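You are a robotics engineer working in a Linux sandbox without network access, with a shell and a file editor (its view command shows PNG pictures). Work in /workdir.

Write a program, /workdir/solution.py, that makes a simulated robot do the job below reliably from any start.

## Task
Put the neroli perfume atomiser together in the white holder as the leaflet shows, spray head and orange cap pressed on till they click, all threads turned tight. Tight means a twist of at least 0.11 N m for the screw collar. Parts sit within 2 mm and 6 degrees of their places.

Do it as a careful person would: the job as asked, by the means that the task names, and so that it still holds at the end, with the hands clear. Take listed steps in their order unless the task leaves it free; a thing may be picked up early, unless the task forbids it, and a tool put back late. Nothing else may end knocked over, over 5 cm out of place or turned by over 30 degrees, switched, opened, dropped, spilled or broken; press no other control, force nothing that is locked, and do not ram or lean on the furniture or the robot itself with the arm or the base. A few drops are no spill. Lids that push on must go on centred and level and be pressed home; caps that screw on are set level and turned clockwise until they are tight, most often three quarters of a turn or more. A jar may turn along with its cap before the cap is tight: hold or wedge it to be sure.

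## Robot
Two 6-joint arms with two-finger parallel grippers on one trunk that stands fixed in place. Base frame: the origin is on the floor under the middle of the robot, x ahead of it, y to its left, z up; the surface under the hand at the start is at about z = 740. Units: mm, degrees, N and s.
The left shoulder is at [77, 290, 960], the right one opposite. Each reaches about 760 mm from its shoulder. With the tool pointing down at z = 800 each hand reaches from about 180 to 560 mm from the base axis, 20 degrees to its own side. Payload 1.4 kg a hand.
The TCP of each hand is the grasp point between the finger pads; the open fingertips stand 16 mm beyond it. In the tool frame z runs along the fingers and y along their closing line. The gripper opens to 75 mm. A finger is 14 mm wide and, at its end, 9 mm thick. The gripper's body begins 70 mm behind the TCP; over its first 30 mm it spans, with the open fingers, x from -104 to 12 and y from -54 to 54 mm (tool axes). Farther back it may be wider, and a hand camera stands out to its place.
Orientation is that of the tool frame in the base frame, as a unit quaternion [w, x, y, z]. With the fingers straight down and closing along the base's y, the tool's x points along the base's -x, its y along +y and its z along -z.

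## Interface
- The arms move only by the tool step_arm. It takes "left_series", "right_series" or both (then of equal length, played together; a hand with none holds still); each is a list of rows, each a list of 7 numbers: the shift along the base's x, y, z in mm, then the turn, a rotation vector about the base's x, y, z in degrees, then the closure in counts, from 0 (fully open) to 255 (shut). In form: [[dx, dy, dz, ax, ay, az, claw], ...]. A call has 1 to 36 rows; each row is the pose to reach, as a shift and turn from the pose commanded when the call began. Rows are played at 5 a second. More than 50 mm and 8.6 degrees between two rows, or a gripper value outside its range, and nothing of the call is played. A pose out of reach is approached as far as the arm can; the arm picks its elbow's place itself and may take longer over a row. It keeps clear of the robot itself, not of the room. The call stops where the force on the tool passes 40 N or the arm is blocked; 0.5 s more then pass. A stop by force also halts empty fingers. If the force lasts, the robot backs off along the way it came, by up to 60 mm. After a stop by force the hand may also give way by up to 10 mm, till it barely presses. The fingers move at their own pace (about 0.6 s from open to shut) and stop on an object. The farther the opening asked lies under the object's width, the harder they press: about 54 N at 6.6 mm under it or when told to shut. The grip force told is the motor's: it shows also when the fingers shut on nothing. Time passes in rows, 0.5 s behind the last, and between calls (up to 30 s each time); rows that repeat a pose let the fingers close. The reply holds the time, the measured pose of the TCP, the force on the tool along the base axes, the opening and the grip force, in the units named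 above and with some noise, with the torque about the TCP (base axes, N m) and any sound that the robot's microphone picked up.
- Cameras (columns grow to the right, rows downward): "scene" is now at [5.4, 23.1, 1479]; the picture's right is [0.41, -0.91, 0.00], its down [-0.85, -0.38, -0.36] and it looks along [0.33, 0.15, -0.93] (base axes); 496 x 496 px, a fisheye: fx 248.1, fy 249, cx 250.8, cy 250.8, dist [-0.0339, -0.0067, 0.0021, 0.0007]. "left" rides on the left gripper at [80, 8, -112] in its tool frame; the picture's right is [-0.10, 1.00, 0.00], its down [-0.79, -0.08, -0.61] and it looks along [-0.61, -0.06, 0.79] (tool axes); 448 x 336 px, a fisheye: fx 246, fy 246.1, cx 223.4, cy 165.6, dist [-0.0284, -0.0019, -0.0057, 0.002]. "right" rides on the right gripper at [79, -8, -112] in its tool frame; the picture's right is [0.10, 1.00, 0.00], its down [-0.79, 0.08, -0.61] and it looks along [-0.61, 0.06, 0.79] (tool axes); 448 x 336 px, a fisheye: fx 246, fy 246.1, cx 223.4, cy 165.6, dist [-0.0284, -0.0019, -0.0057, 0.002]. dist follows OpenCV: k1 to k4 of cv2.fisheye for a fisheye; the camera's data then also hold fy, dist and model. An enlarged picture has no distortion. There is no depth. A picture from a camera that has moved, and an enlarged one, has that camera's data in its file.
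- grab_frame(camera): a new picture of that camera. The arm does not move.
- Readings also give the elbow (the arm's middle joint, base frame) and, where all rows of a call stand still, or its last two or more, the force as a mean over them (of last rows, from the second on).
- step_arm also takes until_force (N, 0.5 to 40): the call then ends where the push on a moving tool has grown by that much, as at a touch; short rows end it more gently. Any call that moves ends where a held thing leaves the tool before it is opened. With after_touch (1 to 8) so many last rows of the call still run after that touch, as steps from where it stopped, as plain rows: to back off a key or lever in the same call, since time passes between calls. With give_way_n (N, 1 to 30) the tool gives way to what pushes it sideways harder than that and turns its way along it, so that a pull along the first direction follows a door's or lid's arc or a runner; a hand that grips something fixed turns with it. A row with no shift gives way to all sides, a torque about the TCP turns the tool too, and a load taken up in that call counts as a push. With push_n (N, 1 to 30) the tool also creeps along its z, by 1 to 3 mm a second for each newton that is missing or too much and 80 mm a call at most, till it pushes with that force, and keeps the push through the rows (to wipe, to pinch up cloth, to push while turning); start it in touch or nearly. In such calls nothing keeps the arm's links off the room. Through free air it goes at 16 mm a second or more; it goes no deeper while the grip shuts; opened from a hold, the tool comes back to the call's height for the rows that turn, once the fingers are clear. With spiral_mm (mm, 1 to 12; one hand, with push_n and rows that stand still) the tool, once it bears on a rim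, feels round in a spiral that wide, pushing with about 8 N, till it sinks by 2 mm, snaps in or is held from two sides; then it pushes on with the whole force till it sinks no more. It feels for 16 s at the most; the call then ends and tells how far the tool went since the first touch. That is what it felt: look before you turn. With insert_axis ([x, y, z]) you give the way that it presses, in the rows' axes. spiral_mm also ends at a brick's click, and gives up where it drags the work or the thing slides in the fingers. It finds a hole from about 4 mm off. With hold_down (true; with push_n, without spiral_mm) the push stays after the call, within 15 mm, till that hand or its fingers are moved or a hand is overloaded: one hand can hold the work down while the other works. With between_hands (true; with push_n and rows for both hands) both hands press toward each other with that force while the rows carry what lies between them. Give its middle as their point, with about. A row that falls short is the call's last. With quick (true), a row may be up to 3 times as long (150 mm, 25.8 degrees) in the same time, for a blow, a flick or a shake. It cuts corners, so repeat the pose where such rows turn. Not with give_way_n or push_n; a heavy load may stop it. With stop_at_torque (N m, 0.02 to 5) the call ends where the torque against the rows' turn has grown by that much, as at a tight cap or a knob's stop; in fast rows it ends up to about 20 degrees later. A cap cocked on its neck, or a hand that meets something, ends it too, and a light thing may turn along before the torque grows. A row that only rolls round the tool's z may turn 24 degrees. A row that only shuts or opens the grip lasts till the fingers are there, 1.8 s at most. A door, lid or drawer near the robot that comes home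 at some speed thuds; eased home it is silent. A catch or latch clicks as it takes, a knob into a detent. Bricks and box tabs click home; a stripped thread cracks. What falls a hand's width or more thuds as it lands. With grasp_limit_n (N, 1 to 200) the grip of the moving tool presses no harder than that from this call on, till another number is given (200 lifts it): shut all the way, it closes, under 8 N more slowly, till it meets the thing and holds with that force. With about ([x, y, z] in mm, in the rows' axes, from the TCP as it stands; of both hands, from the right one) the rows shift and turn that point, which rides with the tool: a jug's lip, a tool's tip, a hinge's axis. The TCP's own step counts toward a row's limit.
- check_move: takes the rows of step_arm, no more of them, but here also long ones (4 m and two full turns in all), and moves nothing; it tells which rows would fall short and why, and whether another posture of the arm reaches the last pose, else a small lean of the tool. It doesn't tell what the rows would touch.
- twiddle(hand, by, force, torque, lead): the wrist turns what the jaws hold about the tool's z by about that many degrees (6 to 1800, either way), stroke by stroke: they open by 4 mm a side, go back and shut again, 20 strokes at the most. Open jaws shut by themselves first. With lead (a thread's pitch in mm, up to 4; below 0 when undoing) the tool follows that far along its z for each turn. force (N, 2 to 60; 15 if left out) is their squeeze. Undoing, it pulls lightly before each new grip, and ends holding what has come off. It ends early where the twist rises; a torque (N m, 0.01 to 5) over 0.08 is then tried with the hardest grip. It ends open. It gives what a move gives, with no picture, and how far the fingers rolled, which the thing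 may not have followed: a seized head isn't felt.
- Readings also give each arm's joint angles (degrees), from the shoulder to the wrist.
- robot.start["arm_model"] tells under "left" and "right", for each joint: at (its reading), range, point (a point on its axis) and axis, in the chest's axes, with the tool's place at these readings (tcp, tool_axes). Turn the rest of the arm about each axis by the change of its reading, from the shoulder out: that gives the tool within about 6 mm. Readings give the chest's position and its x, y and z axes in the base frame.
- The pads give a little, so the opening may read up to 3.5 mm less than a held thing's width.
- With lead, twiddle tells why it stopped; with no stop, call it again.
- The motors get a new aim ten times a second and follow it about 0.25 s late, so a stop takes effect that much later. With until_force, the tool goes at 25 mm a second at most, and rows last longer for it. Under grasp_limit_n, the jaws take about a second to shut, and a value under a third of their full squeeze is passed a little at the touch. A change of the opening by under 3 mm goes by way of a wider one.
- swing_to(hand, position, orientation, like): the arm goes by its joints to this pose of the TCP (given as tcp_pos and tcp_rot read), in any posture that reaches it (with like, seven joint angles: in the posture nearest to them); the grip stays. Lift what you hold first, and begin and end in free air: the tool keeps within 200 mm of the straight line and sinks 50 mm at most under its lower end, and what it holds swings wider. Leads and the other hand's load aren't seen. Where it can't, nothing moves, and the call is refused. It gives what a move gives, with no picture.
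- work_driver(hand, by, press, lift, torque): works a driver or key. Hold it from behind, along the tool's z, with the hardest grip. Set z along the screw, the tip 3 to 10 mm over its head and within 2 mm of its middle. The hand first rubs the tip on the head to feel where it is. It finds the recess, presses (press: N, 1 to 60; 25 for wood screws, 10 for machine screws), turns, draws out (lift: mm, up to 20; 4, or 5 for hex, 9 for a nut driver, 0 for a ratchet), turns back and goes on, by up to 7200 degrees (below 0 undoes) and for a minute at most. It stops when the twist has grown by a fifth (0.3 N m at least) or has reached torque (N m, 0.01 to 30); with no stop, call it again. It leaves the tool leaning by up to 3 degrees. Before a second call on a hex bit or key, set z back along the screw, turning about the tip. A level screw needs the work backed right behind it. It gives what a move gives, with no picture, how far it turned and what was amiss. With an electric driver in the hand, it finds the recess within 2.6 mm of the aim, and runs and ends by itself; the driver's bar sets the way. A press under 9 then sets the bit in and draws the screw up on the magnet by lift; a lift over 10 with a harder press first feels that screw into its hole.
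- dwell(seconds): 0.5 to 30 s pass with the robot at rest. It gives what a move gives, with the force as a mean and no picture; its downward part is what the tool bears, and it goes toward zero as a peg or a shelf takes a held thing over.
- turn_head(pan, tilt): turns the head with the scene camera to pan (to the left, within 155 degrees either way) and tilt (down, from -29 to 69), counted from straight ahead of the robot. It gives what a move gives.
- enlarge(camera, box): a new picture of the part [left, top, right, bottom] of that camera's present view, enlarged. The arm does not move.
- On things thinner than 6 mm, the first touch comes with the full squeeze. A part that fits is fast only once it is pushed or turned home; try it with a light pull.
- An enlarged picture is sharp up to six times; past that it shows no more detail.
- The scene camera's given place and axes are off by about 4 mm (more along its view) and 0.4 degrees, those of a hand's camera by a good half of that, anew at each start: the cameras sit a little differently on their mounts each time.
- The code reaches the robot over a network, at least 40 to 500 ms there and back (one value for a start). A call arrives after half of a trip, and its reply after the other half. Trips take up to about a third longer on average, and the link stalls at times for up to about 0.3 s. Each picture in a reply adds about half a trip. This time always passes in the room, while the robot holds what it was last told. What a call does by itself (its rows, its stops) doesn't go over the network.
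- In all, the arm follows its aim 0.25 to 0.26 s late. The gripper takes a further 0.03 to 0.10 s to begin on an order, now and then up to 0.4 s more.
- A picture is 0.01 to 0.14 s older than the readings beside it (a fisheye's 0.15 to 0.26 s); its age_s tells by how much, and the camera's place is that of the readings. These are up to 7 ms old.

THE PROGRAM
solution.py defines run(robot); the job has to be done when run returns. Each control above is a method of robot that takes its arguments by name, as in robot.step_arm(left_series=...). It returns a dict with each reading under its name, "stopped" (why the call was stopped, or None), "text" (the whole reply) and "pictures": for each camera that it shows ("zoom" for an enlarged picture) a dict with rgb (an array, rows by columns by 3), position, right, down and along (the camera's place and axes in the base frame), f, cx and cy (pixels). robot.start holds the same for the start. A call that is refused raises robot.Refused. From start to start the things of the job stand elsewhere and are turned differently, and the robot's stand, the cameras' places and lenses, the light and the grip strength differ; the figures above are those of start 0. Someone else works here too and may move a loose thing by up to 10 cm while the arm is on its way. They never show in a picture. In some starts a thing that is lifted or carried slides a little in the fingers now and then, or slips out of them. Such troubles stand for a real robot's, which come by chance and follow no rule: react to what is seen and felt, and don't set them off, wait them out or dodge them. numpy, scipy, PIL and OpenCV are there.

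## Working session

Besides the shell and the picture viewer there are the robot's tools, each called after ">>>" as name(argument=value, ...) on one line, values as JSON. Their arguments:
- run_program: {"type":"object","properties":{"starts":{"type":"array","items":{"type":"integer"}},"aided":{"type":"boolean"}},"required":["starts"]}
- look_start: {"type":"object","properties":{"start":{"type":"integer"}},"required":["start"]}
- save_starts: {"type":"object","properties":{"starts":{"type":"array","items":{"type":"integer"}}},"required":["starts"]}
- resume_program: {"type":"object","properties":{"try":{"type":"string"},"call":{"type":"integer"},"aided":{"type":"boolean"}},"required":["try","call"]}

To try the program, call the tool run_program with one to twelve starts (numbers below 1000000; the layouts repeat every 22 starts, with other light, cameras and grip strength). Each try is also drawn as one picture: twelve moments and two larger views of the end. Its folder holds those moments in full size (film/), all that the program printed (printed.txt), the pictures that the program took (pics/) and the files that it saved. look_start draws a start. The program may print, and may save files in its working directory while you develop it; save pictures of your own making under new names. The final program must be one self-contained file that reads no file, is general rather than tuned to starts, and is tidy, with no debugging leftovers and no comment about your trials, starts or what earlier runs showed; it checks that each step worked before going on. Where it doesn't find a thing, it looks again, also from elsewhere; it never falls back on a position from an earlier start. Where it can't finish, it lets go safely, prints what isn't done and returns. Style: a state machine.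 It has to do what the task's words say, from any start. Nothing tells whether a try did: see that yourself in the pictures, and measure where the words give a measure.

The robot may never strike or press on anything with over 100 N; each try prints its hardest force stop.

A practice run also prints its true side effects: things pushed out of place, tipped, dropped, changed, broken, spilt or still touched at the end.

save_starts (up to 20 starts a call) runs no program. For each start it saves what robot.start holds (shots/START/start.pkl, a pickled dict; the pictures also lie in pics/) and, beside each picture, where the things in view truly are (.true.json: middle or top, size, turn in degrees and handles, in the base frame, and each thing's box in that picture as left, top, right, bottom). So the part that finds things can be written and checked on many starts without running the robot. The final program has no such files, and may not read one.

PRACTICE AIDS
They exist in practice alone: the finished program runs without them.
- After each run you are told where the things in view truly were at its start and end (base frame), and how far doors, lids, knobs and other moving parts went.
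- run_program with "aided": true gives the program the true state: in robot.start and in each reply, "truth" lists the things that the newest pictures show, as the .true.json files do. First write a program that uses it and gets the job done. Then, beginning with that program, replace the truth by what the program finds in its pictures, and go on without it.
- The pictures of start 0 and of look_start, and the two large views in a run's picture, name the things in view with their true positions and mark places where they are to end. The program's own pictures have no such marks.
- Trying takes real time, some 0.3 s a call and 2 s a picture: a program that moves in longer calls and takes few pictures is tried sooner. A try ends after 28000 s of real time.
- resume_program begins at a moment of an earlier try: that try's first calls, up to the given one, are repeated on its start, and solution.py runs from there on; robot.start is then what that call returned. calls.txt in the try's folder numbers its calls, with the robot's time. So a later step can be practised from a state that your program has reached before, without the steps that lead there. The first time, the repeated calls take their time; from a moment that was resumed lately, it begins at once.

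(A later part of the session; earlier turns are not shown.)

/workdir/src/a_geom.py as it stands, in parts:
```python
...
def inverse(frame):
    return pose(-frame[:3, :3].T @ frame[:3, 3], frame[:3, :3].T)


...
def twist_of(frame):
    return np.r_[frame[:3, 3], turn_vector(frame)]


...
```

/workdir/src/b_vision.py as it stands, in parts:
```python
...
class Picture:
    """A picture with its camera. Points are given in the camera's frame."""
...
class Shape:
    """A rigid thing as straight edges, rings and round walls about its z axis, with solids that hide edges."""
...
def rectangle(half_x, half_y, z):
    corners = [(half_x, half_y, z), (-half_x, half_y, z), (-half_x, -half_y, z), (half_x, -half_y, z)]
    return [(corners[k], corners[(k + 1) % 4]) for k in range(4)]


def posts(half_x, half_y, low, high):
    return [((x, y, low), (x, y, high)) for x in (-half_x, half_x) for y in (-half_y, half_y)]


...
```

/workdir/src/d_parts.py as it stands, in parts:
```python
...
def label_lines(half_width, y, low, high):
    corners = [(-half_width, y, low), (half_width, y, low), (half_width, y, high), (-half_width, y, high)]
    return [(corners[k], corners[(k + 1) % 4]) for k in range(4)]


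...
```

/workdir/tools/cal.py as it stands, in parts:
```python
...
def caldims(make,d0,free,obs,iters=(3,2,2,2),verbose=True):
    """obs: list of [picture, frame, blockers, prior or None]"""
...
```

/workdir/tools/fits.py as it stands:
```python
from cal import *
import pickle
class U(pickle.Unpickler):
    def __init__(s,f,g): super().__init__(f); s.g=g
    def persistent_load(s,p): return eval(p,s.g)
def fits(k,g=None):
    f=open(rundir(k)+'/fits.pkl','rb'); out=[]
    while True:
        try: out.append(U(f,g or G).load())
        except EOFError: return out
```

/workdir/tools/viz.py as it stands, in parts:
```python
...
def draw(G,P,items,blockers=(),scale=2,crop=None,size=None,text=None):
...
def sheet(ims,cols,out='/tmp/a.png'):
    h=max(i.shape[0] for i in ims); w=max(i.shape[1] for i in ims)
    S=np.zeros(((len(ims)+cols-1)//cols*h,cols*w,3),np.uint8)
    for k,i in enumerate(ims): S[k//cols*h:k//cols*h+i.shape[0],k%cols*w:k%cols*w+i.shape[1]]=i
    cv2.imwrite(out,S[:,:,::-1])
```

View /tmp/a.png

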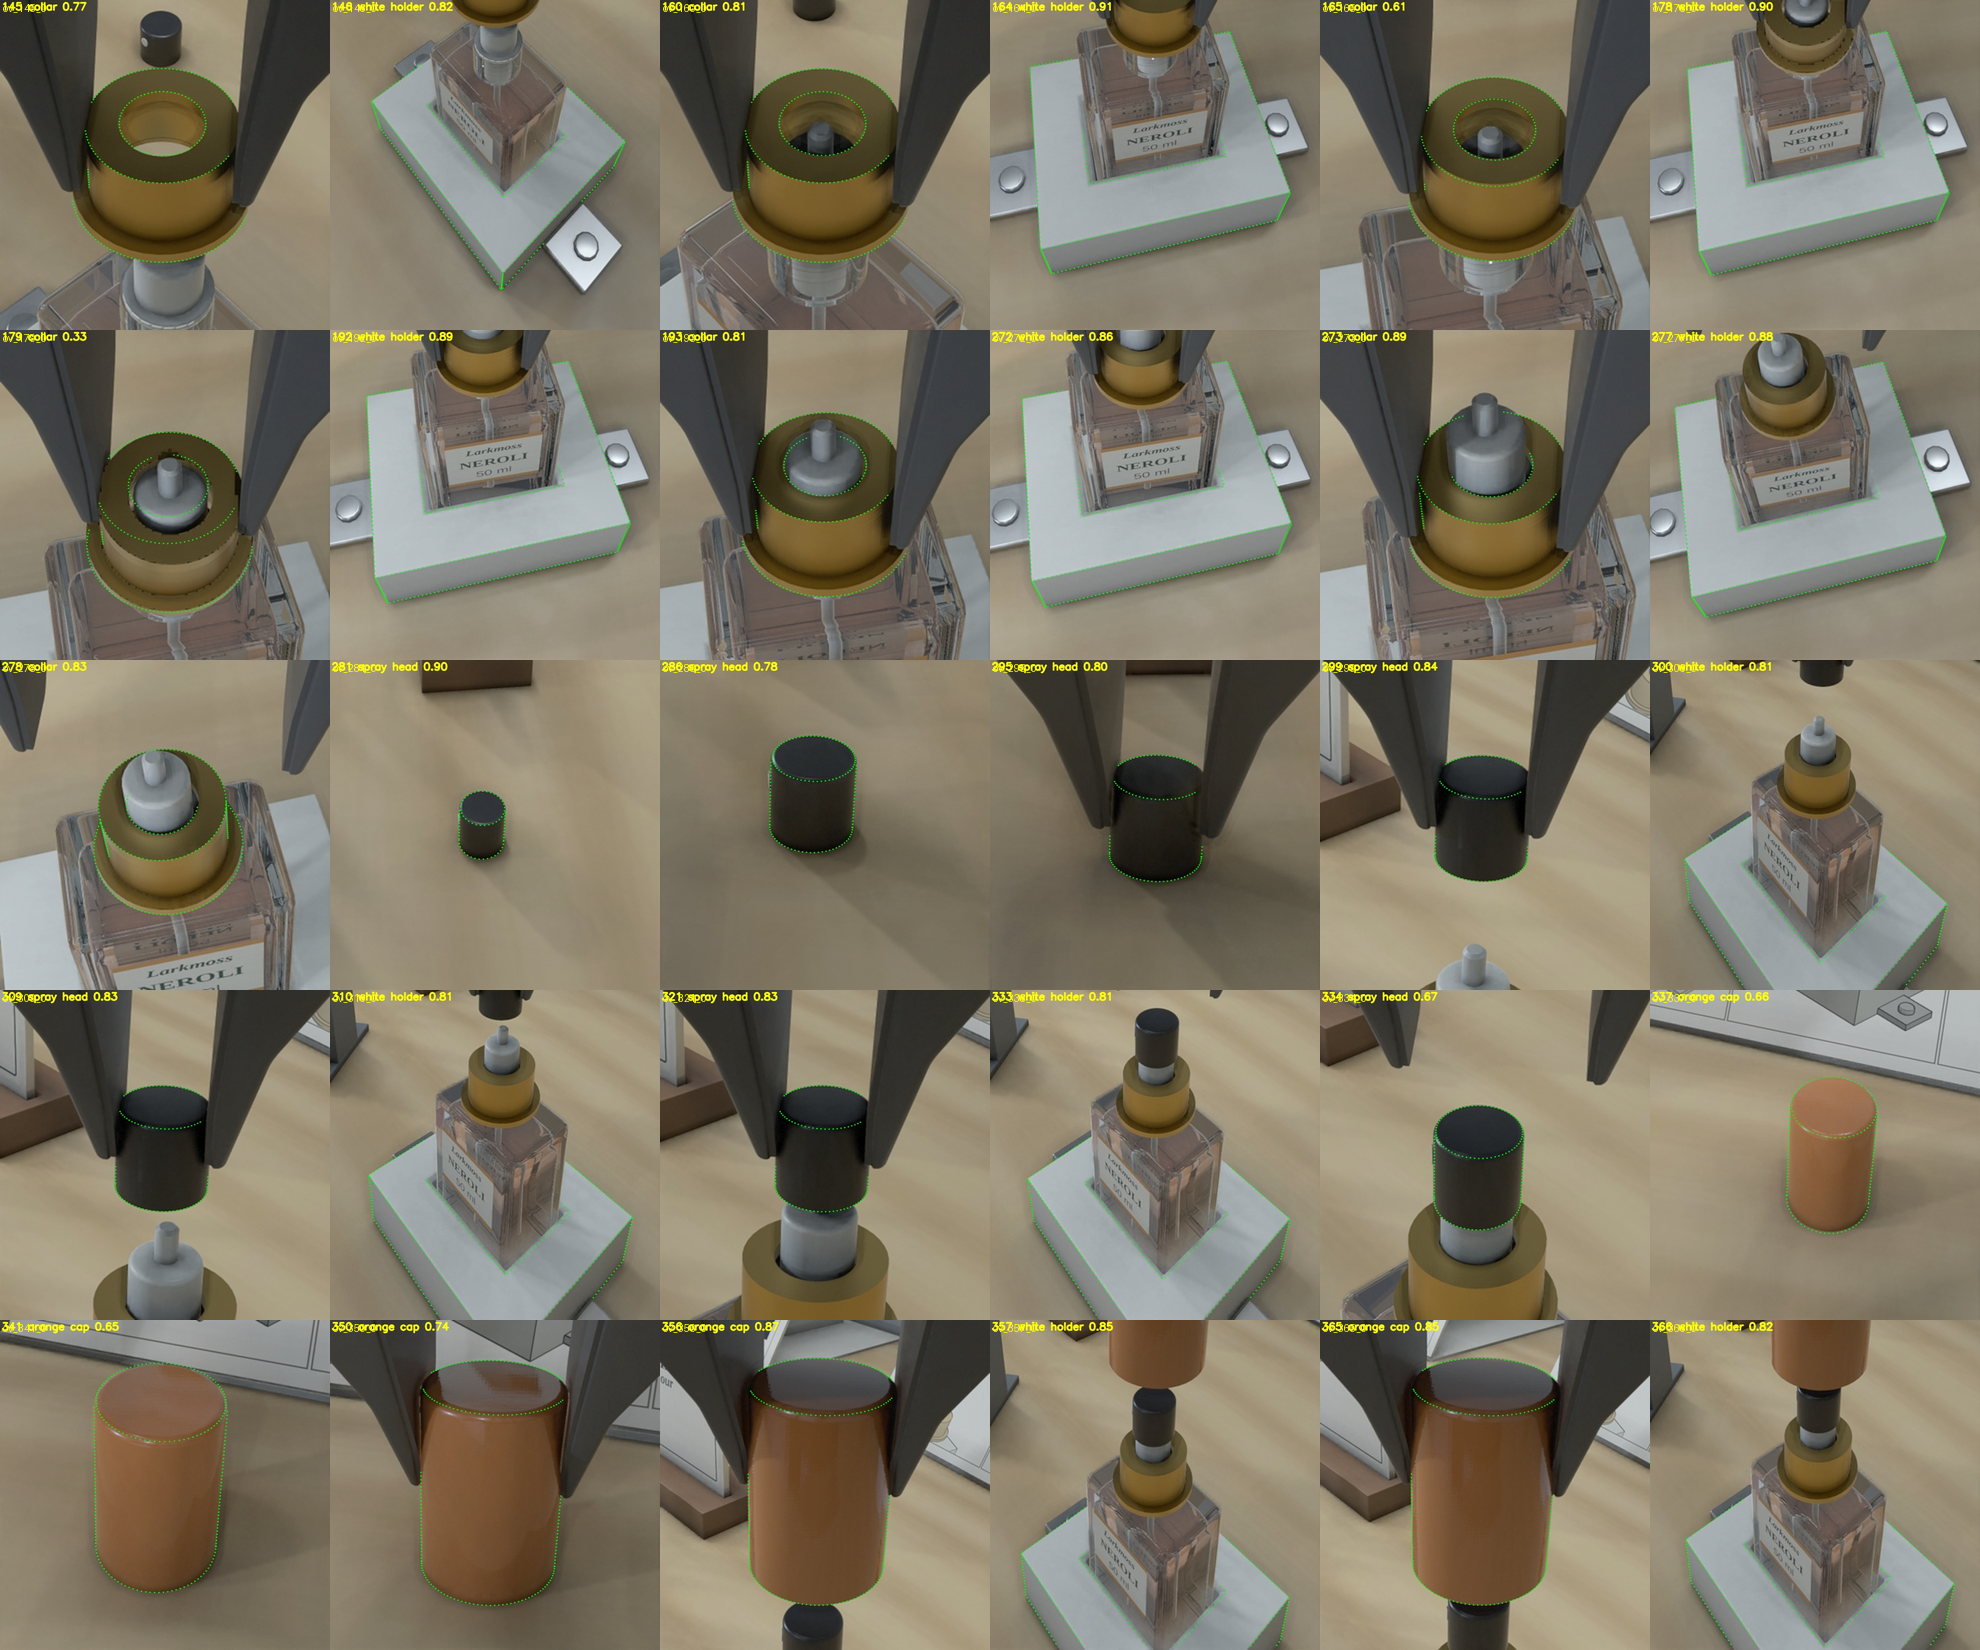

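```bash
cd /workdir
stat -c '%y %n' runs/012_start3/ck_000* runs/012_start3/film.png
cat > /tmp/c1.py <<'E'
from fits import *
F=fits(12); F10=fits(10)
def P_(f): return Picture(f['pic'])
def onaxis(FF,n):
    i=[k for k,f in enumerate(FF) if f['n']==n][0]; h=[f for f in FF[:i] if f['thing']=='white holder'][-1]
    H=h['fit']; back=inverse(H)
    return [P_(FF[i]),FF[i]['fit'],FF[i]['blockers'],lambda fr:twist_of(back@fr)[[0,1,3,4]]/[.03,.03,.03,.03]]
def free(FF,n):
    f=[f for f in FF if f['n']==n][0]; return [P_(f),f['fit'],f['blockers']]
print([(f['n'],f['thing'][:6]) for f in F if f['thing']!='white holder'])
def collar(d): return Shape(rings=[(d[0],d[1]),(d[2],d[3]),(d[2],d[4])],walls=[(2,15,d[3])],drums=[(d[0]-.1,d[0],d[1]),(0,d[2],d[3])])
ns=[f['n'] for f in F if f['thing']=='collar']
obs=[onaxis(F,n) for n in ns if n>200]
for o in obs: o[1]=o[1]
d=caldims(collar,[0,14,15.3,11.25,6.3],[1,2,3,4],obs,iters=(4,3,3,2,2))
for o,n in zip(obs,[n for n in ns if n>200]):
    h=[f for f in F if f['thing']=='white holder' and f['n']<n][-1]; print(n,twist_of(inverse(h['fit'])@o[1]))
sheet([draw(G,o[0],[(collar(d),o[1])],o[2],crop=15,size=500)[::-1,::-1] for o in (obs[0],obs[-2],obs[-1])],3)
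E
tools/py /tmp/c1.py
```

```text
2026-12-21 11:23:25.376953835 +0000 runs/012_start3/ck_000_survey.pk
1970-01-01 00:00:00.000000000 +0000 runs/012_start3/film.png
[(14, 'flask'), (18, 'flask'), (29, 'flask'), (34, 'flask'), (38, 'flask'), (57, 'flask'), (62, 'flask'), (65, 'pump'), (68, 'pump'), (77, 'pump'), (83, 'pump'), (93, 'pump'), (120, 'pump'), (125, 'pump'), (128, 'collar'), (130, 'collar'), (138, 'collar'), (142, 'collar'), (145, 'collar'), (160, 'collar'), (165, 'collar'), (179, 'collar'), (193, 'collar'), (206, 'collar'), (219, 'collar'), (232, 'collar'), (246, 'collar'), (259, 'collar'), (273, 'collar'), (278, 'collar'), (281, 'spray '), (286, 'spray '), (295, 'spray '), (299, 'spray '), (309, 'spray '), (321, 'spray '), (334, 'spray '), (337, 'orange'), (341, 'orange'), (350, 'orange'), (356, 'orange'), (365, 'orange'), (381, 'orange'), (394, 'orange')]
4 [ 0.   14.24 15.41 11.57  6.56] 0.13856831296580607
3 [ 0.   14.27 15.4  11.6   6.6 ] 0.11726183838598248
3 [ 0.   14.24 15.41 11.57  6.59] 0.12037752899987979
2 [ 0.   14.24 15.41 11.59  6.59] 0.10363490315350846
2 [ 0.   14.23 15.41 11.59  6.59] 0.09984261956921586
206 [ 0.28 -0.07 55.24  0.58  0.05 21.08]
219 [-0.5  -0.17 53.89  0.44 -0.37 -9.6 ]
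232 [ 0.18 -0.01 52.83  0.25 -0.01  3.83]
246 [-0.16  0.   52.03  0.33 -0.25 -3.37]
259 [-0.37  0.05 50.89  0.22 -0.4   1.71]
273 [-0.66  0.   50.99  0.2  -0.58 17.53]
278 [ 0.37  0.22 50.13  0.42  0.23  0.1 ]
```

View /tmp/a.png

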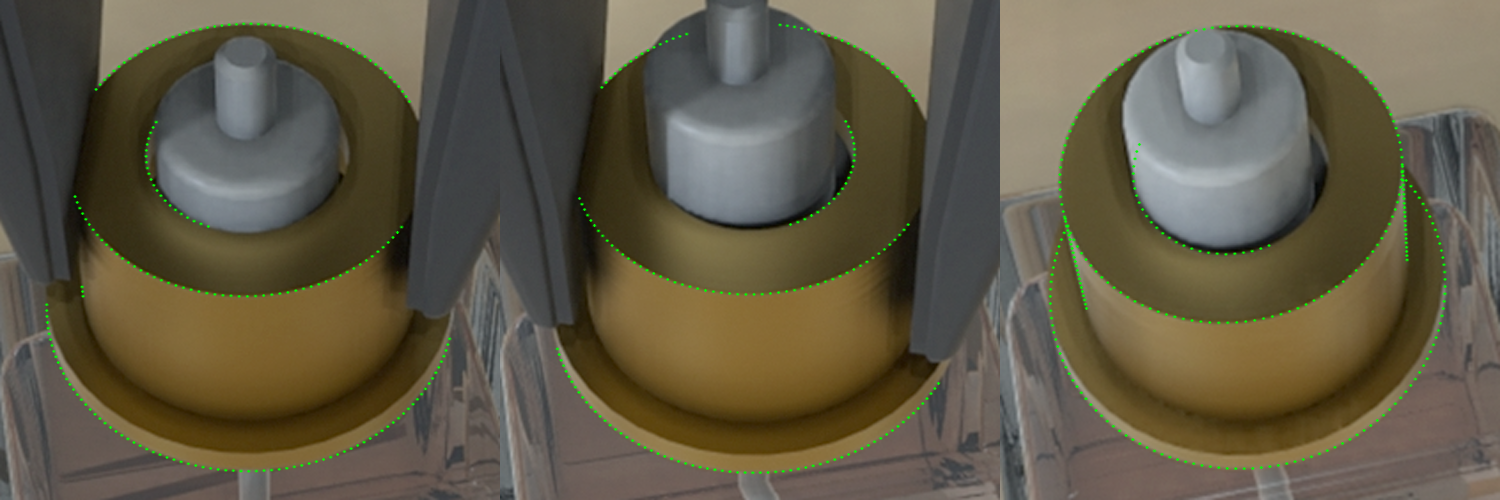

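```bash
cd /workdir && cat > /tmp/c2.py <<'E'
exec(open('/tmp/c1.py').read().split("print([(f['n']")[0])
ims=[]
def show(mk,d,obs,k=99):
    for o in obs[:k]: ims.append(draw(G,o[0],[(mk(d),o[1])],o[2],crop=10,size=440)[::-1,::-1])
def rel(FF,n,o):
    h=[f for f in FF if f['thing']=='white holder' and f['n']<n][-1]; print(n,twist_of(inverse(h['fit'])@o[1]))
def pump(d): return Shape(rings=[(0,d[0]),(d[1],d[0]),(d[2],d[3]-.25),(d[4],d[5]-.2),(d[9],d[8])],walls=[(1.5,12.6,d[3]),(13.4,19,d[5]),(d[7],-1,d[6]),(-68,-23,d[8])],
   drums=[(0,d[1],d[0]),(0,d[2],d[3]-.25),(0,d[2]-.5,d[3]),(0,d[4],d[5]-.2),(-15,0,d[6]),(d[9],0,d[8])])
obs=[free(F,83),free(F,93),free(F10,80),onaxis(F,125),onaxis(F10,112)]
for o in obs[3:]: o[2]=o[2]
d=caldims(pump,[8,1.2,13,6,19.2,2,4.2,-14,1.3,-69],[1,2,3,4,5,6,8,9],obs,iters=(8,5,3,2,2),verbose=False); print(d); rel(F,125,obs[3]); rel(F10,112,obs[4]); show(pump,d,obs,1);show(pump,d,obs[3:],1)
def cyl(d): return Shape(rings=[(0,d[0]),(d[1],d[2])],walls=[(0,d[1]-.7,d[0])],drums=[(0,d[1],d[2]),(0,d[1]-.7,d[0])])
obs=[onaxis(F,334),free(F,286),free(F,299),free(F,309)]
d=caldims(cyl,[7,13.6,6.76],[0,1,2],obs,iters=(4,3,2,2),verbose=False); print(d); rel(F,334,obs[0]); show(cyl,d,obs,1)
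obs=[onaxis(F,394),free(F,341),free(F,356),free(F,365)]
d=caldims(cyl,[15,42.8,14.55],[0,1,2],obs,iters=(4,3,2,2),verbose=False); print(d); rel(F,394,obs[0]); show(cyl,d,obs,1)
def flask(d):
    return Shape(lines=(rectangle(d[0],d[1],d[2])+posts(d[3],d[4],2,63)+rectangle(d[0],d[1],.3)+label_lines(d[5],-15.1,d[6],d[7])+label_lines(d[5],15.1,d[6],d[7])),rings=[(d[8],d[9]),(d[8],d[10])],walls=[(66,80,d[9])],boxes=[((-d[3],-d[4],0),(d[3],d[4],d[2]))],drums=[(64,d[8],d[9])])
obs=[free(F,18),free(F,38),free(F,29),onaxis(F,62),free(F10,17),free(F10,34),onaxis(F10,62),free(F,14)]
d=caldims(flask,[22,15,64.4,21.7,14.7,16,26,52,81,8.6,6],[0,1,2,3,4,5,6,7,9,10],obs,iters=(4,3,2,2),verbose=False); print(d); rel(F,62,obs[3]); show(flask,d,obs,4)
sheet(ims,4)
E
tools/py /tmp/c2.py
```

```text
[  8.     0.71  12.32   6.09  18.35   1.93   4.68 -14.     1.2  -65.64]
125 [-0.3  -0.01 60.71 -0.01 -0.   -0.21]
112 [-0.17 -0.   60.96 -0.01 -0.01  0.61]
[ 7.13 13.63  6.87]
334 [ 0.    1.18 75.04  0.28  0.01 11.68]
[15.12 43.09 14.79]
394 [-0.55  0.26 51.81 -0.11 -0.37 23.  ]
[22.59 15.33 63.76 22.61 12.76 15.77 25.33 51.   81.    8.83  6.88]
62 [  0.1   -2.53 -25.66   0.52   0.19   0.71]
```

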